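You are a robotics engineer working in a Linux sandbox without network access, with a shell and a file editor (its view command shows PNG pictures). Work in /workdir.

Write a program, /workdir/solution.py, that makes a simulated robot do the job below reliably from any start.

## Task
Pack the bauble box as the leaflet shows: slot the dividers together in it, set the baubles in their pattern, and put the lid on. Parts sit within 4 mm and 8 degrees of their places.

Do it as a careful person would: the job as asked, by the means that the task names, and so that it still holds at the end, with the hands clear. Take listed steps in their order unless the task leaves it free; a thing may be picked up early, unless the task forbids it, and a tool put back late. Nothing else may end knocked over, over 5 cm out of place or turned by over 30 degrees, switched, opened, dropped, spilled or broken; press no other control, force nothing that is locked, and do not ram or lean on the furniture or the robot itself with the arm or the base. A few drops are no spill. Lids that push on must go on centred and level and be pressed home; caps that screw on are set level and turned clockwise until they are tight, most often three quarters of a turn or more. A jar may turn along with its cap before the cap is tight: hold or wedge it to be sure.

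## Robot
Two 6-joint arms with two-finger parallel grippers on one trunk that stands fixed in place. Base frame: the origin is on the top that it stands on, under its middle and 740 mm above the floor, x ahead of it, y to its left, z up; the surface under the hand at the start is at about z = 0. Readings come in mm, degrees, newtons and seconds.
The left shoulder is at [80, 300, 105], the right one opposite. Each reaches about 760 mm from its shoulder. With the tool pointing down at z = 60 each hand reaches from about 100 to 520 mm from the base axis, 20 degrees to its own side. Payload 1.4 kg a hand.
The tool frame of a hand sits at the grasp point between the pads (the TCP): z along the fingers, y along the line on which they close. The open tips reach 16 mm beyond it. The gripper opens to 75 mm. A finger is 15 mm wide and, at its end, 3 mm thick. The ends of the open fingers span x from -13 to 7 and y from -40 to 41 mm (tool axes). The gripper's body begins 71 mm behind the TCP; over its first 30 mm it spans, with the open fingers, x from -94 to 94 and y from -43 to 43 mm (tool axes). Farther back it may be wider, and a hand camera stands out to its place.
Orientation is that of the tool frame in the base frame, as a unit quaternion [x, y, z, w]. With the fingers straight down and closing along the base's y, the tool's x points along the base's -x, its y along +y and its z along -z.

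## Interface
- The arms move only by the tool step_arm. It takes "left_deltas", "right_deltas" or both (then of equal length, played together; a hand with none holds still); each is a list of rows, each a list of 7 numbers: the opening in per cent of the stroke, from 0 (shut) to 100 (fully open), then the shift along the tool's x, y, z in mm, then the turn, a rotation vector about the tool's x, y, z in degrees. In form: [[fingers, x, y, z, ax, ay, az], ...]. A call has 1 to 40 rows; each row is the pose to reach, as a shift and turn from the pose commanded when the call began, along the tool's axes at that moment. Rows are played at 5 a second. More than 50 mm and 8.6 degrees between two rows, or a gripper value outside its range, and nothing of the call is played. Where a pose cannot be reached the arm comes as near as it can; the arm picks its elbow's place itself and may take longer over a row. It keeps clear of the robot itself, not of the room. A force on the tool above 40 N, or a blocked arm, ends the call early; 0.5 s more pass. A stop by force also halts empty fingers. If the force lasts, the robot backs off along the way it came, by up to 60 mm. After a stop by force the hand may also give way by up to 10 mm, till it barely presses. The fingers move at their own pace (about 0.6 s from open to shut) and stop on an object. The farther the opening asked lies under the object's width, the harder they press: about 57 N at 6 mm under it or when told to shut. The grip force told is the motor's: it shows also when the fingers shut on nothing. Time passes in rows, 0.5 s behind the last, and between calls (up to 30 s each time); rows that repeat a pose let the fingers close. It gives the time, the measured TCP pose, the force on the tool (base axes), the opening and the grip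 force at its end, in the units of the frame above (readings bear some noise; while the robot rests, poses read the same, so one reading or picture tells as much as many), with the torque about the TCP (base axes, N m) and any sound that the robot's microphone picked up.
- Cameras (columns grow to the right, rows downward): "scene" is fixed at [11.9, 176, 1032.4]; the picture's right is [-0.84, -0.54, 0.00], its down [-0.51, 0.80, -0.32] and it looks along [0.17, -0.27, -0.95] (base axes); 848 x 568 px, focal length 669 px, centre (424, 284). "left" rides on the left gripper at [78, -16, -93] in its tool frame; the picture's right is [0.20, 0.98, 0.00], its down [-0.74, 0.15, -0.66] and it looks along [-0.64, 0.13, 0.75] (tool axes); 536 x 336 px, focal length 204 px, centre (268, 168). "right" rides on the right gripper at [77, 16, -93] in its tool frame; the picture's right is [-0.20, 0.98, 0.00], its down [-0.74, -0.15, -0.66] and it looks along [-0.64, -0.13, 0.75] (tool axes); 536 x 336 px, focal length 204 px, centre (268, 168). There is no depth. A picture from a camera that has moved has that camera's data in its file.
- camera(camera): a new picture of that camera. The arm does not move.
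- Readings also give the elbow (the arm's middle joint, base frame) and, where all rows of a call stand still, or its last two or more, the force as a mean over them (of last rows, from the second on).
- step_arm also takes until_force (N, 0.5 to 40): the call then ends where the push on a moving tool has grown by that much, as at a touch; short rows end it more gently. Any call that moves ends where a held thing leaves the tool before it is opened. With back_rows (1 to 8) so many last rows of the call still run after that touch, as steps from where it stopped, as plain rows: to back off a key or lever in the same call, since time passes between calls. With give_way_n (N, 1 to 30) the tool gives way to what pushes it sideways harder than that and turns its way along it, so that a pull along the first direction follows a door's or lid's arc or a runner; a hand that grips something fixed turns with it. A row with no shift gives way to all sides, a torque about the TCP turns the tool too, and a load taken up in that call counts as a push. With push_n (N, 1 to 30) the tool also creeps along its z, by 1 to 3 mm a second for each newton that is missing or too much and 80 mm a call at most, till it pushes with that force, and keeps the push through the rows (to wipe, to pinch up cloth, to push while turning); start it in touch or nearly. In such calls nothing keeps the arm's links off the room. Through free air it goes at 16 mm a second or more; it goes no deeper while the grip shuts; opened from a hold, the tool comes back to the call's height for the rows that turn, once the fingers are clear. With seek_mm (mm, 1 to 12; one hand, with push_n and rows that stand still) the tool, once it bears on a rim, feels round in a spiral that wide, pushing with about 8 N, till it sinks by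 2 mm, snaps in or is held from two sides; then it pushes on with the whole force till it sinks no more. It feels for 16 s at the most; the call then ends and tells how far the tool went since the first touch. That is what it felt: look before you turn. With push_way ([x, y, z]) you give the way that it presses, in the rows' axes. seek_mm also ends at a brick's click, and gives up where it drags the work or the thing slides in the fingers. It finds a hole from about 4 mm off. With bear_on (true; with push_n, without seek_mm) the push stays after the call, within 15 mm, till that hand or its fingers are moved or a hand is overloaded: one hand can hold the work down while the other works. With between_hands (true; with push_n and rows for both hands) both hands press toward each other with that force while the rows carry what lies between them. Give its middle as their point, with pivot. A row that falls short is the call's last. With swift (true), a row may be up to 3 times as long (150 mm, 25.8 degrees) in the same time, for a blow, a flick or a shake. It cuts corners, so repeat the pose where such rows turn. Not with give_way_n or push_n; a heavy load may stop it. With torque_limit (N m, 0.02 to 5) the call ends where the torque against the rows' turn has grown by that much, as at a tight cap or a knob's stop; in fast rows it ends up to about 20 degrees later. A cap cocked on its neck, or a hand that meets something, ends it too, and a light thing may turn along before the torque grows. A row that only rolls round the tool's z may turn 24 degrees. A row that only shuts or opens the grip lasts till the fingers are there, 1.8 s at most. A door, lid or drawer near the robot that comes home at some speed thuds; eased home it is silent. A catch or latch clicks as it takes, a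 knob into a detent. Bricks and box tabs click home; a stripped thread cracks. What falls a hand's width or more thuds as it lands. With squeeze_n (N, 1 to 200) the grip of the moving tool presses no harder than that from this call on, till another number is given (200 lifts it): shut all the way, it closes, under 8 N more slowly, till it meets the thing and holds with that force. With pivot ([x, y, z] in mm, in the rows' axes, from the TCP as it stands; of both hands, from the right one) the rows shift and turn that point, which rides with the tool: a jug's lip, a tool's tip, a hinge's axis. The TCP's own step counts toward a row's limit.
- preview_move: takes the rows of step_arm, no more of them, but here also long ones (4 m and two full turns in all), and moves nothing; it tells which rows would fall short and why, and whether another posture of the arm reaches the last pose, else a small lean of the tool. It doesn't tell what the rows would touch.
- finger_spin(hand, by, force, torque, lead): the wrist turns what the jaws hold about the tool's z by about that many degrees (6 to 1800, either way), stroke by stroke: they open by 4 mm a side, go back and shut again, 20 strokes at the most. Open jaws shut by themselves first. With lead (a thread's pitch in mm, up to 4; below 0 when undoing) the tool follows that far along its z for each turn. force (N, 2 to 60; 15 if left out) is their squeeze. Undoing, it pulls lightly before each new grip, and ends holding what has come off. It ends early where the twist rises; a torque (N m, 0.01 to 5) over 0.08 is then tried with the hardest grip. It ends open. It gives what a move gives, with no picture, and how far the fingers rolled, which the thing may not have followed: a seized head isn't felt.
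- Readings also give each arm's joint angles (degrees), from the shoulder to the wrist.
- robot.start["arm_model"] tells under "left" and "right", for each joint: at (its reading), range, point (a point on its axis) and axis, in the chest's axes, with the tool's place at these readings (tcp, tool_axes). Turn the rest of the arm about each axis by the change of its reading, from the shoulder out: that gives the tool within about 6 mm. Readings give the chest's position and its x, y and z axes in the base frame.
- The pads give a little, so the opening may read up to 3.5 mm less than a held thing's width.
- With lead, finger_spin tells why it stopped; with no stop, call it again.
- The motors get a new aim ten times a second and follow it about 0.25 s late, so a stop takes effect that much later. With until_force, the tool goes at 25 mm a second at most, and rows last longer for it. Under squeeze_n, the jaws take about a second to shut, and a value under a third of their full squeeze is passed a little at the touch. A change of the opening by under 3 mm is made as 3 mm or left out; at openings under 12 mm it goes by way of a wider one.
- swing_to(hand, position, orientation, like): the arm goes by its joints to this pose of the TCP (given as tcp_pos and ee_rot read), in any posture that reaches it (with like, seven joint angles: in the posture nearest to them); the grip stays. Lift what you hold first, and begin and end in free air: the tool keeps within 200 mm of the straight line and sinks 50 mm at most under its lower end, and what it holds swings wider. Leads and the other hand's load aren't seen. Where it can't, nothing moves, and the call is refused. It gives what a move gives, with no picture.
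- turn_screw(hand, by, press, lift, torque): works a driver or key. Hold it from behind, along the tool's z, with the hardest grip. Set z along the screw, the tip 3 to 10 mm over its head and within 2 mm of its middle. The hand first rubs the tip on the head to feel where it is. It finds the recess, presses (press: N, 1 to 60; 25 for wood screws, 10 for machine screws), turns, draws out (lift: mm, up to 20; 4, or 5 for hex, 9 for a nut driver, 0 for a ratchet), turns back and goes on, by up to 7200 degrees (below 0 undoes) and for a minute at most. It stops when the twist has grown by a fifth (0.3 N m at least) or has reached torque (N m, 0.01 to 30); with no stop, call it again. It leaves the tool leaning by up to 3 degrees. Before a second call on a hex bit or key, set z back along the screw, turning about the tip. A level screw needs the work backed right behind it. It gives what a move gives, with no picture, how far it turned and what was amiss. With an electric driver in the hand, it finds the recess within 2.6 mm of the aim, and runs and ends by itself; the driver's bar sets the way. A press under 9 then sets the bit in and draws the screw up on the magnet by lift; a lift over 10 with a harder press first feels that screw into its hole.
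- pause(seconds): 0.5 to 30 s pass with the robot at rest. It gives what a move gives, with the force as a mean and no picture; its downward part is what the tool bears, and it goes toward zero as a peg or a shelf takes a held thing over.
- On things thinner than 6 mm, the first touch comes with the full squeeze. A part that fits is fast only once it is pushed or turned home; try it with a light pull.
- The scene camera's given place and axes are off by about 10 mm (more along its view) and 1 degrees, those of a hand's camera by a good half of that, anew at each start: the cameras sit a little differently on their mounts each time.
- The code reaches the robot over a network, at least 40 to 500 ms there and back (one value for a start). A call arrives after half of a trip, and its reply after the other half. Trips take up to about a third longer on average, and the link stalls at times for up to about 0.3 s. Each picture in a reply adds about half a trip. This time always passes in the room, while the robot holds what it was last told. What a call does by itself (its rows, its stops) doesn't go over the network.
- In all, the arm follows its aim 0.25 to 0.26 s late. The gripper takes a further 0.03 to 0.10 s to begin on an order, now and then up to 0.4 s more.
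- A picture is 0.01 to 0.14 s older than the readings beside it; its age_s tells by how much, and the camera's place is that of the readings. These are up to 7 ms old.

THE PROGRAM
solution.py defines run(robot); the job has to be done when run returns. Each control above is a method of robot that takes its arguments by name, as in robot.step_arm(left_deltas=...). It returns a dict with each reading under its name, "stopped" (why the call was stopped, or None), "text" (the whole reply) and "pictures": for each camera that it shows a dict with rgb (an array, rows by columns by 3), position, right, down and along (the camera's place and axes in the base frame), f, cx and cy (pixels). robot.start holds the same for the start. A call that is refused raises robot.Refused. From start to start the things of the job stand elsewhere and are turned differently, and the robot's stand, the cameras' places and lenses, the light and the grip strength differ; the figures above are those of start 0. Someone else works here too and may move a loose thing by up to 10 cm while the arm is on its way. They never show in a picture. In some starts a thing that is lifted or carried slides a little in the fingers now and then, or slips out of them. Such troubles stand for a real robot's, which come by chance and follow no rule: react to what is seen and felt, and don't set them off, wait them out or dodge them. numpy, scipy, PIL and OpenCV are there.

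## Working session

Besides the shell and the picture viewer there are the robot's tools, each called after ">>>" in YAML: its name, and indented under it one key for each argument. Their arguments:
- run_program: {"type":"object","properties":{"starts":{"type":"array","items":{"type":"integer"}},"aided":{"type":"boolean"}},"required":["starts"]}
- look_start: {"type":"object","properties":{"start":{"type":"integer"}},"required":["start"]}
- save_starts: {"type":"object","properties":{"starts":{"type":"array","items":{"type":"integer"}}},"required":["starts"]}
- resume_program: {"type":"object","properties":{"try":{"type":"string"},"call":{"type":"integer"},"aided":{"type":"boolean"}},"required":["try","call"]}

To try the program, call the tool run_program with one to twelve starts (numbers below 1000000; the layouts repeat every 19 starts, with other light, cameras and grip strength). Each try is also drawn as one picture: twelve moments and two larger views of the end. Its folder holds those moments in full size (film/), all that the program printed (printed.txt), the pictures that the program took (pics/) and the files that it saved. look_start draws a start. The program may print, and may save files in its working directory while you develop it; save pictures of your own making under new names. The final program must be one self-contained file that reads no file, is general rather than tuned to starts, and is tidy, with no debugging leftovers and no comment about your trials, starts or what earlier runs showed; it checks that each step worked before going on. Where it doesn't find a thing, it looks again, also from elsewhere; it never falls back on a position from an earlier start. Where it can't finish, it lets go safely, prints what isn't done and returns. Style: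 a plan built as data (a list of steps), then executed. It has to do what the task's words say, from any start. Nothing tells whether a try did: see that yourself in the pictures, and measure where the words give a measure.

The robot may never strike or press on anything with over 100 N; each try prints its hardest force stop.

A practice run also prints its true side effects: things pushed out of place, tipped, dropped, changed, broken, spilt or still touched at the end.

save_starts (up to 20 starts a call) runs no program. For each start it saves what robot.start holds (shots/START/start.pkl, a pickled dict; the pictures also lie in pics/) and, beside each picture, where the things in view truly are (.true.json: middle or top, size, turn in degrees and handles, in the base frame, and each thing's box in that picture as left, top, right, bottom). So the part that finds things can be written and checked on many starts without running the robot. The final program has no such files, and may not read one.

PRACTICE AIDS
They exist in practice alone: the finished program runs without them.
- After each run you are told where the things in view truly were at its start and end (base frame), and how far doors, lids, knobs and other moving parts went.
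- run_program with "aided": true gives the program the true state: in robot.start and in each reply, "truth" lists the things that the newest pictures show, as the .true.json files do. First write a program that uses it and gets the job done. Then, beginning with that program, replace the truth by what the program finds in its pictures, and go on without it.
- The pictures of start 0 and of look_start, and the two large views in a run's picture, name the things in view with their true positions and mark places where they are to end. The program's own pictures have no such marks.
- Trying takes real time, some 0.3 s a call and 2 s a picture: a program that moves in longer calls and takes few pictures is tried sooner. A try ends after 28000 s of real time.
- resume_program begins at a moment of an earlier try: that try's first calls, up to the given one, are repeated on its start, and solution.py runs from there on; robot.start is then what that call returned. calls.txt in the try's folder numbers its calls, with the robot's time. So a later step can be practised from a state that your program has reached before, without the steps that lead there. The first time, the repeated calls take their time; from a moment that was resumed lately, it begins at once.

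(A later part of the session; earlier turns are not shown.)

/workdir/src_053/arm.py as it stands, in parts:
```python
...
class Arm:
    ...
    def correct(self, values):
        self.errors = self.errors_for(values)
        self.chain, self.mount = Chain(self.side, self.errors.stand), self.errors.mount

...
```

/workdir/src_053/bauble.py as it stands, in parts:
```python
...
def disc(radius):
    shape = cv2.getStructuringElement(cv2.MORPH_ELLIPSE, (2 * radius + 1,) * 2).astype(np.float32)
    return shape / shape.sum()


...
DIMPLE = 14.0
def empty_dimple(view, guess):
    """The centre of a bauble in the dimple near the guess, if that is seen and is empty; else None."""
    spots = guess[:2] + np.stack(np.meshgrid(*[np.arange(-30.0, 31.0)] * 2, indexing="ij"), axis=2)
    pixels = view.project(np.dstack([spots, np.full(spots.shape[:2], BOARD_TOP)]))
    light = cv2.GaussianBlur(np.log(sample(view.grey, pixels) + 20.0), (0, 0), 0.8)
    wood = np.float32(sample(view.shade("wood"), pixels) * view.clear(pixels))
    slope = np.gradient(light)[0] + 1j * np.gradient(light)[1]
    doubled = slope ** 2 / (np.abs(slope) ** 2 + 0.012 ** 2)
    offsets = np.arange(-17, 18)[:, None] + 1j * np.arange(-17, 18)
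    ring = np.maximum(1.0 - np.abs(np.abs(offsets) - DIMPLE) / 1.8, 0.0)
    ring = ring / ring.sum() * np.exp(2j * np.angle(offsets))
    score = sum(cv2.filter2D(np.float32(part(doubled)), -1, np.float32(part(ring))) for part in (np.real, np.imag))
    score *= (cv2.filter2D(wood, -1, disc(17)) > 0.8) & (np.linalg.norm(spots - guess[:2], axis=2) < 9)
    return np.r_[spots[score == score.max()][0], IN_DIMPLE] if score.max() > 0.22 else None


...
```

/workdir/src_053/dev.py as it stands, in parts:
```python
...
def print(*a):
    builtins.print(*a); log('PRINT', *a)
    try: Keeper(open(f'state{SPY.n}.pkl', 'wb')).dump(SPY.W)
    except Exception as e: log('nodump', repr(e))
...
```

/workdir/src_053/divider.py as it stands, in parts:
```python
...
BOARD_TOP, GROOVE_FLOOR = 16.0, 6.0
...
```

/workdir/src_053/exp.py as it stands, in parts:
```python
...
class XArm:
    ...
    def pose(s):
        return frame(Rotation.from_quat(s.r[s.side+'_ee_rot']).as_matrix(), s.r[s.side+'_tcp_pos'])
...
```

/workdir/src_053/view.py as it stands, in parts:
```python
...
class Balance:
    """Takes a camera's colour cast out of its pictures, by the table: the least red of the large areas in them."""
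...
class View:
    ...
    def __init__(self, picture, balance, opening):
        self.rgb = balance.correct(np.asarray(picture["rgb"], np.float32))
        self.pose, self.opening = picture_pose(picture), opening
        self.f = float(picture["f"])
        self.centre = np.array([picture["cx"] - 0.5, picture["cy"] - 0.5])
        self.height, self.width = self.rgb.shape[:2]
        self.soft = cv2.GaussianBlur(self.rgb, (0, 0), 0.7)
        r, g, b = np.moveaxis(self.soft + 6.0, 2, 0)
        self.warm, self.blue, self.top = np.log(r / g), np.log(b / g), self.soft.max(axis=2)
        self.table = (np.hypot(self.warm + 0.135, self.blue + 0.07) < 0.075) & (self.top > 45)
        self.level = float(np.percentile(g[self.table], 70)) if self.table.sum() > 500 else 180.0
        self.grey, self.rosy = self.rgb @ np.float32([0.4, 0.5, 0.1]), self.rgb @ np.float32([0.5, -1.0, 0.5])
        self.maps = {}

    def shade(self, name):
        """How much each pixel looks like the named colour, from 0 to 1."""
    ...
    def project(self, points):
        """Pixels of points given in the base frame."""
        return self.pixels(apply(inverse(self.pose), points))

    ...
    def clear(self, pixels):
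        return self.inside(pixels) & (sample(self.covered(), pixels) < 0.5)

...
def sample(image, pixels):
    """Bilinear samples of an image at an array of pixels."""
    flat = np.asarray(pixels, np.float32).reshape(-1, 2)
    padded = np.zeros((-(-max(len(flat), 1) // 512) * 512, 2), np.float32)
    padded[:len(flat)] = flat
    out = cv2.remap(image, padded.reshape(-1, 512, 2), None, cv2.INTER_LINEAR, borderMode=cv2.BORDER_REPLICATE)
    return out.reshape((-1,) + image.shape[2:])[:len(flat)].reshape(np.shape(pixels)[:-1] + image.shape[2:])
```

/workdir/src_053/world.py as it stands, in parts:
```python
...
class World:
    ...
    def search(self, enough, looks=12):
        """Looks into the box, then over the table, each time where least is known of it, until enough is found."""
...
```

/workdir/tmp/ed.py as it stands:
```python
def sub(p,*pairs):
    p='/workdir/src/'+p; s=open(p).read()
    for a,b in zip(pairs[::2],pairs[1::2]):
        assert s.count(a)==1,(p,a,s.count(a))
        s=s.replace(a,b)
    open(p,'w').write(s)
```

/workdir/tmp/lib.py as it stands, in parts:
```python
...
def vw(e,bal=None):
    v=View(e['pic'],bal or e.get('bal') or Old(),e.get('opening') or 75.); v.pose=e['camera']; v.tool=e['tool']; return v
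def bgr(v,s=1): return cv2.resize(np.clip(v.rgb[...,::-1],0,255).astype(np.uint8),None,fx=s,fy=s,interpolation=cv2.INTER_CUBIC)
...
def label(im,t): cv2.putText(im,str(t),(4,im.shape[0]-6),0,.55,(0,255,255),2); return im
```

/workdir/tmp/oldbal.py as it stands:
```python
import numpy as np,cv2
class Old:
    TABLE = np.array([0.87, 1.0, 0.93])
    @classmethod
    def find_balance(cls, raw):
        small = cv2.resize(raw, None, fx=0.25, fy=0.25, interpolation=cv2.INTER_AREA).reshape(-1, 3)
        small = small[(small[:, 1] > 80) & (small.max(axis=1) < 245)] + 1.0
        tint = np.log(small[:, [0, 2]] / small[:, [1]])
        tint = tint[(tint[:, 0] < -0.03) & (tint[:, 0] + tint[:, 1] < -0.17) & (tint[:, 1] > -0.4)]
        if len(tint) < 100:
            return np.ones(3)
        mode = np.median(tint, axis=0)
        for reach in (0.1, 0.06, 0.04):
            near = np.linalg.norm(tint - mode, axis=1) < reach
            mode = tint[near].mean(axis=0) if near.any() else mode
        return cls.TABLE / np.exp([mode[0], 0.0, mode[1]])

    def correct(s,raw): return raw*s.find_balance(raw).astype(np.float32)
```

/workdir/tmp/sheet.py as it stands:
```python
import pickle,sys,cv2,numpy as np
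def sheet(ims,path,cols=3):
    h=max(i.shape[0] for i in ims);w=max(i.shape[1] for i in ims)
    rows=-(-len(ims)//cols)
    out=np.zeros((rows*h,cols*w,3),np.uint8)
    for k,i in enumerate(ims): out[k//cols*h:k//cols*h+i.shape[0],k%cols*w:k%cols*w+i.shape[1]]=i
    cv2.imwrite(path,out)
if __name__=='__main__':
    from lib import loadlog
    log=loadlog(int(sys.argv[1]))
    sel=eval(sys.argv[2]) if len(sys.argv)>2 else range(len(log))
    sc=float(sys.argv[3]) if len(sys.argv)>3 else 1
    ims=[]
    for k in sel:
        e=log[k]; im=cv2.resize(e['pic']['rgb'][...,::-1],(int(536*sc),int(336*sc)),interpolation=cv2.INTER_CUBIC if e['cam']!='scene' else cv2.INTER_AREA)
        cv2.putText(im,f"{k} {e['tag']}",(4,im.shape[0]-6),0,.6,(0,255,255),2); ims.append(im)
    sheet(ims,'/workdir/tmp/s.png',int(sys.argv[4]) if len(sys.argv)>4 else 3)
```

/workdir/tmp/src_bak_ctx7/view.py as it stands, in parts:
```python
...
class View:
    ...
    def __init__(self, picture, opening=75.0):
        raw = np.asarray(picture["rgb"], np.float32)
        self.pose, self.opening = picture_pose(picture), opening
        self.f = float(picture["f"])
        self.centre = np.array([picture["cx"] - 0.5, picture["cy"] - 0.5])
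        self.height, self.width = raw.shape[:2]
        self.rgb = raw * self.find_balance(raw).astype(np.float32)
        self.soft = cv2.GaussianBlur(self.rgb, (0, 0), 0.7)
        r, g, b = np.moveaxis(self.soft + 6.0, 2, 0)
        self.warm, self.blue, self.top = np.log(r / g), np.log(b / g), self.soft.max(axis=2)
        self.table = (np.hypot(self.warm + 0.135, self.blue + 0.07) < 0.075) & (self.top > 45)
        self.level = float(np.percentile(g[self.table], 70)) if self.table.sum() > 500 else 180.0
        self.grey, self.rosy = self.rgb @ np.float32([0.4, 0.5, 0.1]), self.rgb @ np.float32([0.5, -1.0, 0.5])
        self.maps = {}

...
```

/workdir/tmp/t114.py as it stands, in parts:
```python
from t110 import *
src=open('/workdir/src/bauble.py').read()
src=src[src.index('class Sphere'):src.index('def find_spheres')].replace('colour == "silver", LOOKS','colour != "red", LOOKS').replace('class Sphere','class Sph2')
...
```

```bash
cd /workdir; grep -c "dimple" runs/0[2-5]*/dev.txt | awk -F: '{s+=$2} END{print s}'; grep "dimple .*None" runs/0[2-5]*/dev.txt | cut -c1-120; grep -E "PRINT|False|not seen" runs/04[678]_start{102,125}/dev.txt 2>/dev/null | grep -v "refit False" | cut -c1-170
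```

```text
210
runs/021_start5/dev.txt: 319.2 #173 p45     dimple [ 293.2 -156.4   30. ] None
runs/027_start45/dev.txt:1192.6 #755 p158     dimple [235.  -60.4  30. ] None
runs/035_start1018/dev.txt: 593.1 #300 p76     dimple [ 231.3 -156.2   30. ] None
runs/035_start68/dev.txt: 446.1 #270 p70     dimple [ 354.9 -155.8   30. ] None
runs/035_start68/dev.txt: 447.7 #272 p71     dimple [ 292.9 -155.6   30. ] None
runs/043_start102/dev.txt: 682.4 #382 p114     dimple [ 234.8 -121.2   30. ] None
runs/043_start102/dev.txt: 684.4 #384 p115     dimple [234.5 -57.2  30. ] None
runs/043_start102/dev.txt: 686.9 #386 p116     dimple [ 235.1 -185.2   30. ] None
runs/043_start102/dev.txt: 689.3 #388 p117     dimple [ 359.1 -184.6   30. ] None
runs/043_start107/dev.txt: 288.2 #161 p38     dimple [ 232.2 -183.2   30. ] None
runs/046_start100/dev.txt: 328.8 #200 p41     dimple [ 293.6 -155.4   30. ] None
runs/046_start102/dev.txt: 519.2 #313 p66     dimple [ 231.9 -121.4   30. ] None
runs/046_start102/dev.txt: 521.3 #315 p67     dimple [231.2 -57.4  30. ] None
runs/046_start102/dev.txt: 523.7 #317 p68     dimple [ 232.5 -185.4   30. ] None
runs/046_start102/dev.txt: 526.4 #319 p69     dimple [ 356.5 -184.2   30. ] None
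runs/046_start112/dev.txt: 447.5 #276 p53     dimple [229.9 -60.8  30. ] None
runs/046_start112/dev.txt: 449.3 #278 p54     dimple [291.9 -60.2  30. ] None
runs/046_start112/dev.txt: 472.3 #288 p58     dimple [291.9 -60.2  30. ] None
runs/047_start125/dev.txt: 337.8 #190 p45     dimple [ 231.7 -284.4   30. ] None
runs/047_start125/dev.txt: 992.9 #594 p147     dimple [ 293.7 -156.4   30. ] None
runs/048_start125/dev.txt: 303.8 #173 p39     dimple [ 231.5 -220.8   30. ] None
runs/048_start125/dev.txt:1010.0 #645 p162     dimple [ 355.3 -156.5   30. ] None
runs/048_start125/dev.txt:1037.8 #656 p166     dimple [ 355.3 -156.5   30. ] None
runs/048_start125/dev.txt:1039.5 #658 p167     dimple [ 293.3 -156.7   30. ] None
runs/048_start125/dev.txt:1041.5 #660 p168     dimple [ 355.5 -220.5   30. ] None
runs/048_start125/dev.txt:1043.5 #662 p169     dimple [ 231.3 -156.8   30. ] None
runs/048_start125/dev.txt:1159.0 #738 p189     dimple [ 293.3 -156.7   30. ] None
runs/048_start125/dev.txt:1160.7 #740 p190     dimple [ 293.5 -220.7   30. ] None
runs/048_start125/dev.txt:1162.5 #742 p191     dimple [ 293.7 -284.7   30. ] None
runs/048_start125/dev.txt:1164.7 #744 p192     dimple [ 231.3 -156.8   30. ] None
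runs/048_start125/dev.txt:1339.7 #855 p220     dimple [ 293.3 -156.7   30. ] None
runs/046_start102/dev.txt: 526.4 #319 p69   relay False
runs/046_start102/dev.txt: 755.1 #460 p108   inspect the pink lid False [260.  340.1  15.5] | est-true [-1.1  1.8 -0.5] tilt 1/1 dyaw 0.6
runs/046_start102/dev.txt: 762.5 #464 p110     box not seen
runs/046_start102/dev.txt: 805.5 #492 p117 PRINT The box is packed.
runs/047_start125/dev.txt:  60.6 #27 p10     box not seen
runs/047_start125/dev.txt:  64.1 #29 p11     box not seen
runs/047_start125/dev.txt:  85.1 #31 p12     box not seen
runs/047_start125/dev.txt:  92.3 #34 p13     box not seen
runs/047_start125/dev.txt: 222.3 #123 p29 PRINT green divider in the first notches: injected slip
runs/047_start125/dev.txt: 314.4 #179 p41 PRINT silver bauble in the middle: the fingers don't get down to the silver bauble
runs/047_start125/dev.txt: 419.6 #253 p58 PRINT gold bauble at the first side: injected slip
runs/047_start125/dev.txt: 491.5 #303 p69 PRINT gold bauble at the third side: injected slip
runs/047_start125/dev.txt: 505.6 #312 p72   roll_back False
runs/047_start125/dev.txt: 512.9 #318 p75   sits False 43 ev 3.8 SLOT| est-true [-2.6 -3.2  0. ] tilt 0/47
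runs/047_start125/dev.txt: 512.9 #318 p75 PRINT gold bauble at the fourth side: the gold bauble at the fourth side doesn't sit right
runs/047_start125/dev.txt: 519.6 #321 p76   roll_back False
runs/047_start125/dev.txt: 542.4 #333 p78 PRINT gold bauble at the fourth side: the fingers don't get down to the gold bauble
runs/047_start125/dev.txt: 553.7 #338 p79   roll_back False
runs/047_start125/dev.txt: 572.1 #348 p81 PRINT gold bauble at the fourth side: the fingers don't get down to the gold bauble
runs/047_start125/dev.txt: 583.5 #353 p82   roll_back False
runs/047_start125/dev.txt: 604.8 #366 p84 PRINT gold bauble at the fourth side: the fingers don't get down to the gold bauble
runs/047_start125/dev.txt: 652.6 #392 p90   roll_back False
runs/047_start125/dev.txt: 659.7 #398 p93   sits False 46 ev 3.0 SLOT| est-true [-1.6 -4.2  0. ] tilt 0/47
runs/047_start125/dev.txt: 659.7 #398 p93 PRINT gold bauble at the fourth side: the gold bauble at the fourth side doesn't sit right
runs/047_start125/dev.txt: 673.0 #406 p96   sits False 43 ev 3.7 SLOT| est-true [-1.6 -4.2  0. ] tilt 0/47
runs/047_start125/dev.txt: 727.1 #441 p106 PRINT red bauble in the first corner: the red bauble doesn't lie as it did
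runs/047_start125/dev.txt: 863.2 #526 p125 PRINT red bauble in the second corner: injected slip
runs/047_start125/dev.txt: 889.9 #541 p131     box not seen
runs/047_start125/dev.txt: 899.0 #544 p132     box not seen
runs/047_start125/dev.txt: 927.6 #555 p136     box not seen
runs/047_start125/dev.txt:1084.5 #656 p159 PRINT red bauble in the third corner: injected slip
runs/047_start125/dev.txt:1106.7 #669 p164     box not seen
runs/047_start125/dev.txt:1114.5 #672 p165     box not seen
runs/047_start125/dev.txt:1124.4 #676 p166     box not seen
runs/047_start125/dev.txt:1131.3 #678 p167     box not seen
runs/047_start125/dev.txt:1194.7 #719 p178     box not seen
runs/047_start125/dev.txt:1204.3 #722 p179     box not seen
runs/047_start125/dev.txt:1221.5 #729 p182     box not seen
runs/047_start125/dev.txt:1226.3 #732 p183     box not seen
runs/047_start125/dev.txt:1235.0 #736 p184     box not seen
runs/047_start125/dev.txt:1240.8 #738 p185     box not seen
runs/047_start125/dev.txt:1240.8 #738 p185 PRINT red bauble in the fourth corner: no red bauble is to be found
runs/047_start125/dev.txt:1279.3 #761 p196     box not seen
runs/047_start125/dev.txt:1282.2 #763 p197     box not seen
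runs/047_start125/dev.txt:1282.2 #763 p197 PRINT red bauble in the fourth corner: no red bauble is to be found
runs/047_start125/dev.txt:1290.4 #766 p198     box not seen
runs/047_start125/dev.txt:1304.2 #770 p200     box not seen
runs/047_start125/dev.txt:1329.8 #782 p206     box not seen
runs/047_start125/dev.txt:1345.6 #788 p209     box not seen
runs/047_start125/dev.txt:1345.6 #788 p209 PRINT red bauble in the fourth corner: no red bauble is to be found
runs/047_start125/dev.txt:1353.7 #791 p210     box not seen
runs/047_start125/dev.txt:1355.9 #793 p211     box not seen
runs/047_start125/dev.txt:1369.5 #797 p213     box not seen
runs/047_start125/dev.txt:1382.8 #802 p215     box not seen
runs/047_start125/dev.txt:1396.3 #809 p218     box not seen
runs/047_start125/dev.txt:1405.2 #813 p220     box not seen
runs/047_start125/dev.txt:1405.2 #813 p220 PRINT red bauble in the fourth corner: no red bauble is to be found
runs/047_start125/dev.txt:1421.2 #820 p223     box not seen
runs/047_start125/dev.txt:1434.4 #824 p224     box not seen
runs/047_start125/dev.txt:1438.4 #826 p225     box not seen
runs/047_start125/dev.txt:1442.6 #828 p226     box not seen
runs/047_start125/dev.txt:1448.8 #832 p228 PRINT red bauble in the fourth corner: no red bauble is to be found
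runs/047_start125/dev.txt:1464.1 #837 p230     box not seen
runs/047_start125/dev.txt:1466.2 #839 p231     box not seen
runs/047_start125/dev.txt:1468.4 #841 p232     box not seen
runs/047_start125/dev.txt:1484.6 #850 p236 PRINT red bauble in the fourth corner: no red bauble is to be found
runs/047_start125/dev.txt:1505.3 #859 p240     box not seen
runs/047_start125/dev.txt:1508.9 #861 p241     box not seen
runs/047_start125/dev.txt:1521.9 #865 p243     box not seen
runs/047_start125/dev.txt:1538.6 #875 p248 PRINT red bauble in the fourth corner: no red bauble is to be found
runs/047_start125/dev.txt:1568.4 #892 p256 PRINT red bauble in the fourth corner: no red bauble is to be found
runs/047_start125/dev.txt:1573.1 #893 p256 PRINT Not done: gold bauble at the fourth side; red bauble in the fourth corner; pink lid on the box
runs/048_start125/dev.txt:  62.6 #27 p10     box not seen
runs/048_start125/dev.txt:  66.5 #29 p11     box not seen
runs/048_start125/dev.txt: 222.1 #124 p28 PRINT green divider in the first notches: injected slip
runs/048_start125/dev.txt: 387.8 #239 p53 PRINT gold bauble at the first side: injected slip
runs/048_start125/dev.txt: 459.2 #287 p64 PRINT gold bauble at the third side: injected slip
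runs/048_start125/dev.txt: 545.7 #347 p80   sits False 58 ev 3.0 SLOT| est-true [ 6.4 -0.2  1. ] tilt 0/53
runs/048_start125/dev.txt: 545.7 #347 p80 PRINT gold bauble at the fourth side: the gold bauble at the fourth side doesn't sit right
runs/048_start125/dev.txt: 649.0 #413 p98   sits False 59 ev 1.5 SLOT| est-true [6.4 1.8 2. ] tilt 0/61
runs/048_start125/dev.txt: 649.0 #413 p98 PRINT gold bauble at the fourth side: the gold bauble at the fourth side doesn't sit right
runs/048_start125/dev.txt: 748.2 #477 p114   sits False 63 ev 2.1 SLOT| est-true [6.4 0.8 1. ] tilt 0/60
runs/048_start125/dev.txt: 748.2 #477 p114 PRINT gold bauble at the fourth side: the gold bauble at the fourth side doesn't sit right
runs/048_start125/dev.txt: 852.0 #544 p132   sits False 84 ev 1.0 SLOT| est-true [6.4 1.8 2. ] tilt 0/61
runs/048_start125/dev.txt: 852.0 #544 p132 PRINT gold bauble at the fourth side: the gold bauble at the fourth side doesn't sit right
runs/048_start125/dev.txt: 954.0 #608 p150   sits False 85 ev 0.2 SLOT| est-true [7.4 2.8 2. ] tilt 0/61
runs/048_start125/dev.txt: 954.0 #608 p150 PRINT gold bauble at the fourth side: the gold bauble at the fourth side doesn't sit right
runs/048_start125/dev.txt: 965.5 #616 p153   sits False 85 ev 0.2 SLOT| est-true [7.4 2.8 2. ] tilt 0/61
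runs/048_start125/dev.txt:1019.2 #650 p164 PRINT red bauble in the first corner: the red bauble doesn't lie as it did
runs/048_start125/dev.txt:1043.5 #662 p169   relay False
runs/048_start125/dev.txt:1043.5 #662 p169 PRINT red bauble in the first corner: no hand can take the red bauble to its place
runs/048_start125/dev.txt:1098.8 #701 p178 PRINT red bauble in the second corner: injected slip
runs/048_start125/dev.txt:1164.7 #744 p192   relay False
runs/048_start125/dev.txt:1164.7 #744 p192 PRINT red bauble in the third corner: no hand can take the red bauble to its place
runs/048_start125/dev.txt:1276.9 #813 p206 PRINT red bauble in the third corner: injected slip
runs/048_start125/dev.txt:1453.7 #938 p242   sits False 4 ev 2.0 SLOT| est-true [7.4 2.8 2. ] tilt 0/61
runs/048_start125/dev.txt:1490.3 #964 p250 PRINT pink lid on the box: injected slip
runs/048_start125/dev.txt:1500.7 #971 p252     box not seen
runs/048_start125/dev.txt:1508.1 #975 p254 PRINT pink lid on the box: the pink lid is gone
runs/048_start125/dev.txt:1550.7 #1004 p260 PRINT Not done: gold bauble at the fourth side
```

```bash
cd /workdir/tmp; cat > t132.py <<'EOF'
from lib import *
rows=[]
for d in sorted(glob.glob('/workdir/shots/*'))+['/workdir/runs/053_start226','/workdir/runs/046_start102','/workdir/runs/047_start125']:
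    out=[]
    for cam in ('left','right'):
        im=cv2.imread(f'{d}/pics/000_{cam}.png')[::2,::2,::-1].astype(float)
        t=(im[...,1]>im[...,0]*1.04)&(im[...,1]>90)
        out+= [np.percentile(im[...,1][t],70) if t.sum()>300 else 0, ((im[...,0]>252)&(im[...,1]>252)).mean()]
    rows.append((max(out[0],out[2]),os.path.basename(d),*out))
rows.sort(reverse=True)
for r in rows[:16]: print('%.0f %s  left %.0f %.2f right %.0f %.2f'%r)
EOF
python3 t132.py
```

```text
255 1096  left 193 0.00 right 255 0.10
255 046_start102  left 255 0.27 right 198 0.00
249 1031  left 179 0.00 right 249 0.02
241 1059  left 180 0.00 right 241 0.01
240 047_start125  left 185 0.00 right 240 0.00
234 1090  left 183 0.00 right 234 0.00
233 1030  left 162 0.00 right 233 0.00
232 1049  left 191 0.09 right 232 0.00
232 1009  left 177 0.00 right 232 0.00
229 1093  left 189 0.00 right 229 0.01
229 10  left 190 0.01 right 229 0.00
228 6  left 182 0.00 right 228 0.00
225 1066  left 167 0.00 right 225 0.00
225 1050  left 163 0.00 right 225 0.00
225 1021  left 187 0.00 right 225 0.00
224 1018  left 211 0.02 right 224 0.00
```

```bash
cd /workdir/tmp; cat > t133.py <<'EOF'
from lib import *
import re
def load(d):
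    f=open(d+'/log.pkl','rb'); out=[]
    try:
        while True: out.append(pickle.load(f))
    except (EOFError,pickle.UnpicklingError): pass
    return out
cases=[]
for d in sorted(glob.glob('/workdir/runs/0[2-5]*_start*')):
    if not os.path.exists(d+'/dev.txt'): continue
    L=[l for l in open(d+'/dev.txt') if ' dimple ' in l]
    if not L: continue
    log=load(d); B={c:Balance() for c in ('left','right','scene')}
    want={int(l.split('#')[1].split()[0]):l for l in L}
    for e in log:
        raw=np.asarray(e['pic']['rgb'],np.float32)
        if e['call'] in want:
            l=want[e['call']]; g=np.array([float(x) for x in re.search(r'\[([^\]]+)\]',l).group(1).split()])
            cases.append(dict(run=os.path.basename(d),e=e,guess=g,ok='None' not in l,bal=B[e['cam']].tints.copy()))
        if e['call']>max(want): break
        if e['call']%3==0 or len(B[e['cam']].tints)<3000: B[e['cam']].correct(raw)
print(len(cases)); pickle.dump(cases,open('dimples.pkl','wb'))
EOF
time python3 t133.py
```

```text
210
real	1m18.186s
user	1m1.624s
sys	0m5.427s
```

```bash
cd /workdir/tmp; cat > t134.py <<'EOF'
from lib import *
cases=pickle.load(open('dimples.pkl','rb'))
def parts(view, guess, mode):
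    spots = guess[:2] + np.stack(np.meshgrid(*[np.arange(-30.0, 31.0)] * 2, indexing="ij"), axis=2)
    pixels = view.project(np.dstack([spots, np.full(spots.shape[:2], BOARD_TOP)]))
    g = view.grey if mode==0 else view.rgb.mean(axis=2) if mode==1 else view.rgb.min(axis=2)
    light = cv2.GaussianBlur(np.log(sample(g, pixels) + 20.0), (0, 0), 0.8)
    w=view.shade('wood')
    if mode: w=np.maximum(w,view.glare)
    wood = np.float32(sample(w, pixels) * view.clear(pixels))
    slope = np.gradient(light)[0] + 1j * np.gradient(light)[1]
    doubled = slope ** 2 / (np.abs(slope) ** 2 + 0.012 ** 2)
    offsets = np.arange(-17, 18)[:, None] + 1j * np.arange(-17, 18)
    ring = np.maximum(1.0 - np.abs(np.abs(offsets) - DIMPLE) / 1.8, 0.0)
    ring = ring / ring.sum() * np.exp(2j * np.angle(offsets))
    score = sum(cv2.filter2D(np.float32(part(doubled)), -1, np.float32(part(ring))) for part in (np.real, np.imag))
    score*= np.linalg.norm(spots - guess[:2], axis=2) < 9
    i=np.unravel_index(np.argmax(score),score.shape)
    return score[i], cv2.filter2D(wood, -1, disc(17))[i], spots[i]-guess[:2], sample(view.rgb,pixels), view.clear(pixels)[13:48,13:48].mean()
tiles=[];S=[];neg=[]
for c in cases:
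    b=Balance(); b.tints=c['bal']; v=vw(c['e'],b); raw=np.asarray(c['e']['pic']['rgb'])
    v.glare=np.float32(raw[...,0]>248)
    r=[parts(v,c['guess'],m) for m in (0,1,2)]
    S.append([x[0] for x in r]+[r[0][1],r[1][1]]+[np.linalg.norm(r[0][2]-r[m][2]) for m in (1,2)])
    if not c['ok']:
        print(c['run'],c['e']['call'],np.array(S[-1]),'clear %.2f'%r[0][4])
        tiles.append(label(cv2.resize(np.uint8(np.clip(r[0][3][...,::-1],0,255)),None,fx=3,fy=3),c['run'][1:3]+' '+c['run'][9:]+' '+str(c['e']['call'])))
    for t in c['e']['truth'] or []:
        if t['name'].endswith('bauble') and abs(t['centre'][2]-33)<2.5 and np.linalg.norm(t['centre']-v.pose[:3,3])<280 and v.clear(v.project(np.array(t['centre']))[None])[0]:
            r=[parts(v,np.array(t['centre']),m) for m in (0,1,2)]
            neg.append([x[0] for x in r]+[r[0][1],r[1][1],t['name'][0]=='s'])
S=np.array(S); ok=np.array([c['ok'] for c in cases]); print('ok pct',np.percentile(S[ok],[0,5,50,95,100],axis=0))
neg=np.array(neg,float); print(len(neg),'neg',np.percentile(neg,[50,95,100],axis=0)); print(neg[neg[:,4]>0.4])
while len(tiles)%8: tiles.append(0*tiles[0])
cv2.imwrite('s.png',np.vstack([np.hstack(tiles[i:i+8]) for i in range(0,len(tiles),8)]))
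EOF
python3 t134.py
```

```text
021_start5 173 [0.62 0.65 0.66 0.18 0.19 0.   9.43] clear 1.00
027_start45 755 [0.51 0.52 0.49 0.15 0.18 0.   0.  ] clear 1.00
035_start1018 300 [0.58 0.63 0.72 0.31 0.99 0.   0.  ] clear 1.00
035_start68 270 [0.62 0.63 0.69 0.61 1.   0.   0.  ] clear 1.00
035_start68 272 [0.65 0.66 0.69 0.69 1.   0.   0.  ] clear 1.00
043_start102 382 [0.43 0.56 0.77 0.2  1.   0.   0.  ] clear 1.00
043_start102 384 [0.37 0.53 0.77 0.15 0.99 1.   1.41] clear 1.00
043_start102 386 [0.46 0.6  0.78 0.26 1.   0.   1.  ] clear 1.00
043_start102 388 [0.56 0.67 0.79 0.33 1.   0.   0.  ] clear 1.00
043_start107 161 [0.61 0.63 0.7  0.66 1.   0.   0.  ] clear 1.00
046_start100 200 [0.52 0.56 0.56 0.11 0.11 0.   1.  ] clear 1.00
046_start102 313 [0.28 0.49 0.79 0.04 0.99 1.   1.  ] clear 1.00
046_start102 315 [0.25 0.5  0.8  0.04 0.99 1.   1.  ] clear 1.00
046_start102 317 [0.54 0.61 0.73 0.36 0.99 0.   0.  ] clear 1.00
046_start102 319 [0.5  0.6  0.72 0.4  1.   1.   1.  ] clear 1.00
046_start112 276 [0.63 0.69 0.77 0.18 0.98 0.   0.  ] clear 1.00
046_start112 278 [0.7  0.71 0.72 0.64 1.   0.   0.  ] clear 1.00
046_start112 288 [0.7  0.7  0.69 0.66 1.   0.   0.  ] clear 1.00
047_start125 190 [0.48 0.56 0.72 0.3  1.   0.   1.  ] clear 1.00
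047_start125 594 [0.72 0.73 0.77 0.55 1.   0.   0.  ] clear 1.00
048_start125 173 [0.65 0.69 0.78 0.46 1.   0.   0.  ] clear 1.00
048_start125 645 [0.5  0.54 0.63 0.44 1.   0.   1.  ] clear 1.00
048_start125 656 [0.74 0.76 0.81 0.58 1.   0.   0.  ] clear 1.00
048_start125 658 [0.75 0.75 0.78 0.68 1.   0.   0.  ] clear 1.00
048_start125 660 [0.57 0.64 0.8  0.4  1.   0.   0.  ] clear 1.00
048_start125 662 [0.74 0.74 0.76 0.72 1.   0.   0.  ] clear 1.00
048_start125 738 [0.73 0.73 0.76 0.7  1.   0.   0.  ] clear 1.00
048_start125 740 [0.78 0.78 0.8  0.75 1.   0.   0.  ] clear 1.00
048_start125 742 [0.72 0.73 0.75 0.73 1.   0.   0.  ] clear 1.00
048_start125 744 [0.7  0.73 0.81 0.49 1.   0.   0.  ] clear 1.00
048_start125 855 [0.68 0.72 0.8  0.58 1.   0.   0.  ] clear 1.00
ok pct [[0.6  0.62 0.61 0.68 0.87 0.   0.  ]
 [0.66 0.67 0.66 0.8  0.95 0.   0.  ]
 [0.73 0.73 0.73 0.99 1.   0.   0.  ]
 [0.79 0.79 0.79 1.   1.   0.   1.  ]
 [0.82 0.82 0.82 1.   1.   0.   1.  ]]
328 neg [[0.49 0.5  0.52 0.1  0.14 0.  ]
 [0.61 0.61 0.66 0.33 0.34 0.  ]
 [0.7  0.67 0.83 0.72 0.72 1.  ]]
[[0.4  0.44 0.46 0.65 0.65 1.  ]
 [0.3  0.32 0.38 0.53 0.52 0.  ]
 [0.32 0.34 0.4  0.51 0.51 1.  ]
 [0.45 0.49 0.49 0.72 0.72 1.  ]
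 [0.48 0.44 0.6  0.05 0.48 0.  ]
 [0.55 0.58 0.53 0.22 0.42 0.  ]]
```

View /workdir/tmp/s.png

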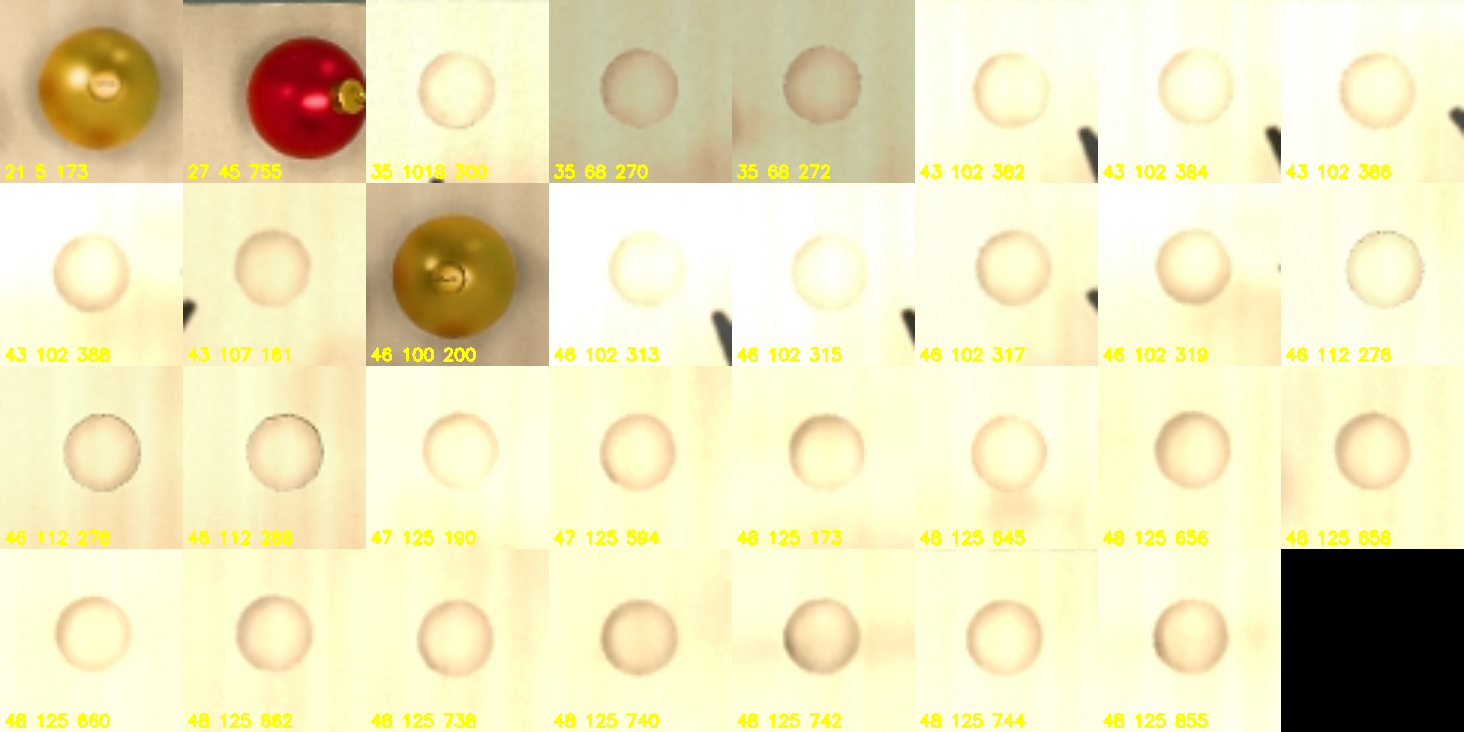

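```bash
cd /workdir/tmp; python3 - <<'EOF'
from ed import sub
sub('view.py','''        self.rgb = balance.correct(np.asarray(picture["rgb"], np.float32))
''','''        raw = np.asarray(picture["rgb"], np.float32)
        self.rgb, self.glare = balance.correct(raw), np.float32(raw[..., 0] > 248)
''')
sub('bauble.py','''    light = cv2.GaussianBlur(np.log(sample(view.grey, pixels) + 20.0), (0, 0), 0.8)
    wood = np.float32(sample(view.shade("wood"), pixels) * view.clear(pixels))
''','''    light = cv2.GaussianBlur(np.log(sample(view.rgb.min(axis=2), pixels) + 20.0), (0, 0), 0.8)
    wood = np.float32(sample(np.maximum(view.shade("wood"), view.glare), pixels) * view.clear(pixels))
''')
EOF
cat > t135.py <<'EOF'
from lib import *
cases=pickle.load(open('dimples.pkl','rb')); bad=[]; fp=0; n=0
for c in cases:
    b=Balance(); b.tints=c['bal']; v=vw(c['e'],b)
    if empty_dimple(v,c['guess']) is None: bad.append((c['run'],c['e']['call']))
    for t in c['e']['truth'] or []:
        if t['name'].endswith('bauble') and abs(t['centre'][2]-33)<2.5 and np.linalg.norm(t['centre']-v.pose[:3,3])<280:
            n+=1; fp+= empty_dimple(v,np.array(t['centre'])) is not None
print(bad,n,fp)
EOF
python3 t135.py; cat ../src/lid.py ../src/box.py ../src/divider.py; sed -n '/745/,$p' ../runs/046_start102/dev.txt | tail -40
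```

```text
[('021_start5', 173), ('027_start45', 755), ('046_start100', 200)] 521 0


# Seeing the lid.

LID_HALF, LID_WINDOW, LID_TOP, RIBBON = 75.5, 61.5, 19.0, 5.0
KNOB, KNOB_HEIGHT, LID_SEAT = 12.0, 30.0, 37.0


def lid_edges(pose):
    """The lid's outline, its window and its ribbon, as the camera has them."""
    edges = []
    for turn in map(rz, (0, 90, 180, 270)):
        eye = inverse(pose)[:3, 3] @ turn
        low = 0.0 if eye[0] > LID_HALF else LID_TOP
        deep = LID_TOP if eye[0] > LID_WINDOW else LID_TOP - 2.0
        for side in (-1, 1):
            for x, z, end, out in ((LID_HALF, low, 71, 1), (LID_WINDOW, deep, 55, -1)):
                a, b, way = np.array([[x, side * 10, z], [x, side * end, z], [out, 0, 0]]) @ turn.T
                edges.append(Edge(a, b, way, "pink", 1))
            a, b, way = np.array([[28, side * RIBBON, LID_TOP], [72, side * RIBBON, LID_TOP], [0, side, 0]]) @ turn.T
            edges.append(Edge(a, b, way, "red", -1, 0.5))
    return edges


def fit_lid(view, guess, spread=(6, 6, 10, 20, 20, 10), reaches=(12, 6, 3, 2)):
    """The lid near a guess, or None."""
    fit = Fit(view, inverse(view.pose) @ guess, lid_edges, spread, reaches, view.covered())
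    sides = fit.hits.reshape(4, 2, 3)[:, :, :2].sum(axis=(1, 2)) >= 10
    return fit if fit.support > 0.55 and fit.hits.sum() > 90 and sides.sum() >= 3 else None


def find_lid(view):
    """Searches the whole picture for the lid."""
    fits = [fit_lid(view, moved(square, -LID_TOP * UP)) for z in (BOARD_TOP + LID_TOP, 60.0)
            for square in find_squares(view, view.shade("pink"), z, LID_HALF, 14.0, 2)]
    fits = [fit for fit in fits if fit is not None and -8 < fit.place[2, 3] < 70 and fit.place[2, 2] > 0.85]
    return max(fits, key=lambda fit: fit.hits.sum(), default=None)


# Seeing the box.

BOX_HALF, BOX_INNER, BOX_HEIGHT, BOX_FLOOR = 72.0, 69.0, 54.0, 4.0
LANE, CELLS = 23.5, 47.0


def top_edges(middle, height, colour, weight):
    """Both edges of the pale tops of four walls that stand so far from the box's middle."""
    edges = []
    for turn in (0, 90, 180, 270):
        for out in (1, -1):
            x = middle + 1.5 * out
            a, b, way = np.array([[x, -66, height], [x, 66, height], [out, 0, 0]]) @ rz(turn).T
            edges.append(Edge(a, b, way, colour, 1, weight))
    return edges


def wall_blocks():
    blocks = []
    for side in (-1, 1):
        low, high = sorted((side * BOX_INNER, side * BOX_HALF))
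        blocks += [[[low, -BOX_HALF, 0], [high, BOX_HALF, BOX_HEIGHT]],
                   [[-BOX_HALF, low, 0], [BOX_HALF, high, BOX_HEIGHT]]]
    return blocks


def find_squares(view, image, z, half, band, count=3):
    """Likely poses of a level square whose border is bright in the image, best first."""
    laid, sight = view.from_above(image, z)
    laid, sight = (cv2.resize(part, None, fx=0.5, fy=0.5, interpolation=cv2.INTER_AREA) for part in (laid, sight))
    reach = int((half + band) * 0.72 / CELL) + 1
    spots = 2 * CELL * np.stack(np.meshgrid(*[np.arange(-reach, reach + 1)] * 2, indexing="ij"), axis=2)
    yaws, scores = np.arange(0.0, 90.0, 7.5), []
    for yaw in yaws:
        beyond = np.abs(spots @ rz(yaw)[:2, :2]).max(axis=2) - half
        means = []
        for ring in (np.abs(beyond + band / 2 + 1) < band / 2, np.abs(beyond - band / 2 - 3) < band / 2):
            ring = ring.astype(np.float32) / ring.sum()
            means.append([cv2.filter2D(part, -1, ring, borderType=cv2.BORDER_CONSTANT) for part in (laid, sight)])
        (inner, inner_sight), (outer, outer_sight) = means
        scores.append((inner / (inner_sight + 0.02) - outer / (outer_sight + 0.02))
                      * np.sqrt(np.maximum(np.minimum(inner_sight, outer_sight), 0.0)))
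    scores, found = np.array(scores), []
    for _ in range(count):
        turn, row, column = np.unravel_index(np.argmax(scores), scores.shape)
        if scores[turn, row, column] < 0.15:
            break
        found.append(flat_pose(*(MAP[0, 0] + CELL * (2 * np.array([row, column]) + 0.5)), z, yaws[turn]))
        scores[:, max(row - 5, 0):row + 6, max(column - 5, 0):column + 6] = 0.0
    return found


def fit_box(view, guess, rough, reaches, divided=False):
    """The box near a guess, or None. A rough view's own pose is not yet calibrated."""
    edges, blocks = top_edges(BOX_HALF - 1.5, BOX_HEIGHT, "plain" if divided else "pale", 1.0), ()
    if divided:
        edges, blocks = edges + top_edges(LANE, BOX_FLOOR + DIVIDER_HEIGHT, "plain", 0.5), wall_blocks()
    spread = [6, 6, 10, 30, 30, 20] if rough else [0.2, 0.2, 10, 30, 30, 0.6]
    fit = Fit(view, inverse(view.pose) @ guess, edges, spread, reaches, view.covered(), blocks, glare=0.3)
    sides = fit.hits.reshape(-1, 4, 2).sum(axis=2) >= 10
    if fit.support < (0.65 if rough else 0.6 if divided else 0.45) or fit.hits.sum() < 70:
        return None
    if sides[0].sum() < (3 if rough else 1) or not sides[:, 0::2].any() or not sides[:, 1::2].any():
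        return None
    level = angle_between(fit.place[:3, 2], UP) < (12 if rough else 2.5)
    return fit if level and abs(fit.place[2, 3]) < (45 if rough else 6) else None


def find_box(view, rough=False):
    """Searches the whole picture for the box."""
    inside = np.minimum(view.shade("plain") + 0.6 * (view.shade("red") + view.shade("green") + view.shade("gold")), 1)
    fits = []
    for rise in (0, -22, 22) if rough else (0,):
        for square in find_squares(view, inside, BOX_HEIGHT + rise, BOX_HALF, 14.0):
            fits.append(fit_box(view, moved(square, -BOX_HEIGHT * UP), rough, (18, 8, 3, 2)))
            if fits[-1] is not None and fits[-1].support > 0.7:
                return fits[-1]
    return max((fit for fit in fits if fit is not None), key=lambda fit: fit.hits.sum(), default=None)


def lane_redness(view, place):
    """How red the guides look, if they run across the x of this pose of the box; and how many were in sight."""
    x, lane, side, z = grid((-66.5, 66.5), (-LANE, LANE), (-3.5, 3.5), np.arange(10.0, 40.0, 4.0))
    points = np.c_[x, lane + side, z]
    pixels = view.project(apply(place, points))
    eye = apply(inverse(place), view.pose[:3, 3])
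    sight = view.clear(pixels) & ~shadowed(points, eye, wall_blocks())
    return sample(view.shade("red"), pixels)[sight].sum(), sight.sum()


# Seeing the dividers.

DIVIDER_HALF, DIVIDER_HEIGHT, DIVIDER_THICK = 68.5, 40.0, 1.5
BOARD_TOP, GROOVE_FLOOR = 16.0, 6.0


def divider_edges(colour, low):
    """The outline of the face toward the camera, down to the given height, as a function of the pose."""
    def edges(pose):
        eye = inverse(pose)[:3, 3]
        y, found = DIVIDER_THICK * np.sign(eye[1]), []
        whole = [(-DIVIDER_HALF + 3, DIVIDER_HALF - 3)]
        parts = [(-DIVIDER_HALF + 3, -LANE - 5), (-LANE + 5, LANE - 5), (LANE + 5, DIVIDER_HALF - 3)]
        for side in (-1, 1):
            ends = [[side * DIVIDER_HALF, y, z] for z in (low + 3.5, DIVIDER_HEIGHT - 2)]
            found.append(Edge(*ends, [side, 0, 0], colour, -1, spacing=1.5))
        for z, out, spans in ((DIVIDER_HEIGHT, 1, parts if colour == "red" else whole),
                              (low, -1, whole if colour == "red" else parts)):
            found += [Edge([a, y, z], [b, y, z], [0, 0, out], colour, -1) for a, b in spans]
        return found

    return edges


def fit_standing_divider(view, guess, colour, reaches=(8, 4, 2), spread=12.0):
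    """A divider that stands in its groove near the guess, or None."""
    fit = Fit(view, inverse(view.pose) @ guess, divider_edges(colour, BOARD_TOP - GROOVE_FLOOR),
              [1.0, 0.4, spread / 2, spread, spread, 1.0], reaches, view.covered())
    upright = angle_between(fit.place[:3, 2], UP) < 6 and abs(fit.place[2, 3] - GROOVE_FLOOR) < 4
    return fit if upright and fit.support > 0.5 and fit.hits.sum() > 25 and fit.hits[:2].max() >= 2 else None


def find_dividers(view, colour, allowed):
    """All standing dividers of a colour that show most of a face, with at least one end."""
    (low, low_sight), (high, high_sight) = (view.from_above(view.shade(colour), z) for z in (21.0, 41.0))
    ridge = np.prod([cv2.dilate(part, np.ones((2, 2), np.uint8)) for part in (low, high)], axis=0) * allowed
    if (ridge > 0.3).sum() < 20:
        return []
    window = tuple(slice(max(cells.min() - 20, 0), cells.max() + 21) for cells in np.nonzero(ridge > 0.3))
    evidence = np.float32((ridge - 0.3) * low_sight * high_sight)[window]
    spots = CELL * np.stack(np.meshgrid(*[np.arange(-28, 29)] * 2, indexing="ij"), axis=2)
    yaws, scores, places = np.arange(0.0, 180.0, 3.0), [], MAP[window]
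    for yaw in yaws:
        along, across = np.moveaxis(np.abs(spots @ rz(yaw)[:2, :2]), 2, 0)
        line = np.maximum(1 - across / CELL, 0.0) * ((along < DIVIDER_HALF) * 2.0 - (along < DIVIDER_HALF + 15))
        line = np.float32(line / line[line > 0].sum())
        scores.append(cv2.filter2D(evidence, -1, line, borderType=cv2.BORDER_CONSTANT))
    best, turns, found = np.max(scores, axis=0), np.argmax(scores, axis=0), []
    for _ in range(5):
        cell = np.unravel_index(np.argmax(best), best.shape)
        if best[cell] < 0.25:
            break
        guess = flat_pose(*places[cell], GROOVE_FLOOR, yaws[turns[cell]])
        best[(np.abs((places - places[cell]) @ guess[:2, :2]) < [110, 20]).all(axis=2)] = 0.0
        fit = fit_standing_divider(view, guess, colour)
        if fit is not None and fit.support > 0.75 and fit.hits[:2].max() >= 4 and (fit.hits >= fit.looked / 3).all():
            found.append(fit)
    return found
```

```bash
cd /workdir; awk '$1>735' runs/046_start102/dev.txt | cut -c1-150; cd tmp; cat > t136.py <<'EOF'
from lib import *
def load(d):
    f=open(d+'/log.pkl','rb'); out=[]
    try:
        while True: out.append(pickle.load(f))
    except (EOFError,pickle.UnpicklingError): pass
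    return out
log=load('/workdir/runs/046_start102'); B={c:Balance() for c in ('left','right')}; tiles=[]
for e in log:
    if e['call']<450 and e['call']%3: continue
    v=vw(e,B[e['cam']])
    if e['call']>=455 and len(tiles)<12:
        tiles+=[label(bgr(v),e['call']),cv2.cvtColor(np.uint8(255*v.shade('pink')),cv2.COLOR_GRAY2BGR)]
cv2.imwrite('s.png',np.vstack([np.hstack(tiles[i:i+4]) for i in range(0,12,4)]))
EOF
python3 t136.py
```

```text
 735.4 #446 p101   sits True 1 ev 2.2 SLOT| est-true [ 3.2 -0.7  0. ] tilt 0/0
 737.6 #448 p102   sits True 1 ev 3.5 SLOT| est-true [-1.4 -2.1  0. ] tilt 0/0
 740.3 #450 p103   sits True 1 ev 3.5 SLOT| est-true [ 1.1 -0.4  0. ] tilt 0/0
 742.5 #452 p104   sits True 3 ev 3.5 SLOT| est-true [ 2.4 -0.9  0. ] tilt 0/0
 744.6 #454 p105   sits True 2 ev 3.3 SLOT| est-true [ 0.9 -0.6  0. ] tilt 0/0
 747.4 #456 p106     refit False [260.  340.1  15.5] | est-true [-1.1  1.8 -0.5] tilt 1/1 dyaw 0.6 
 750.9 #458 p107     refit False [260.  340.1  15.5] | est-true [-1.1  1.8 -0.5] tilt 1/1 dyaw 0.6 
 755.1 #460 p108     refit False [260.  340.1  15.5] | est-true [-1.1  1.8 -0.5] tilt 1/1 dyaw 0.6 
 755.1 #460 p108   inspect the pink lid False [260.  340.1  15.5] | est-true [-1.1  1.8 -0.5] tilt 1/1 dyaw 0.6
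 762.5 #464 p110     box not seen
 765.8 #466 p111     refit True [261.7 338.3  16.6] | est-true [0.6 0.1 0.6] tilt 1/1 dyaw 0.5 
 765.8 #466 p111   inspect the pink lid True [261.7 338.3  16.6] | est-true [0.6 0.1 0.6] tilt 1/1 dyaw 0.5
 769.7 #468 p112     refit False [261.7 338.3  16.6] | est-true [0.6 0.1 0.6] tilt 1/1 dyaw 0.5 
 775.0 #471 p112      down [-0.4  0.1 -1.5]
 777.2 #474 p113     held open 22.7 [-0.2 -0.1 36.5] | est-true [-0.   1.6  0.8] tilt 0/1 dyaw 0.4 
 780.3 #475 p113   pick None left the pink lid cost 0 rel 1 open 22.7 [ -8.9  -7.9 108.5  80.4  91.   -8.3]
 782.6 #477 p114     held open 22.7 [-0.2 -0.1 36.5] | est-true [-2.1  1.7  1.3] tilt 0/0 dyaw 0.6 
 782.6 #477 p114     box [315.4 125.4  -0.4] yaw 170.3 tilt 0.3 lanes 1.7 ([317.0, 124.0, 27.0], -10.0)
 782.6 #477 p114   over True [35.3 17.  82.4 82.3 89.9  6. ]
 790.4 #482 p114       press [314.7 125.1  71. ] after [315.1 124.7  74.2]
 790.4 #482 p114   slide_home True
 798.1 #487 p115     refit False [315.4 125.4  37. ] | est-true [-0.6  1.4  0. ] tilt 0/0 dyaw 0.3 
 799.6 #489 p116     refit False [315.4 125.4  37. ] | est-true [-0.6  1.4  0. ] tilt 0/0 dyaw 0.3 
 802.1 #491 p117     refit True [314.6 125.9  38.3] | est-true [-1.4  2.   1.3] tilt 0/0 dyaw 0.2 
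 802.1 #491 p117   sits True [314.6 125.9  38.3] SLOT| est-true [0. 0. 0.] tilt 0/0 dyaw 0.0
 802.1 #491 p117 STEP pink lid on the box None
 805.5 #492 p117 PRINT The box is packed.
```

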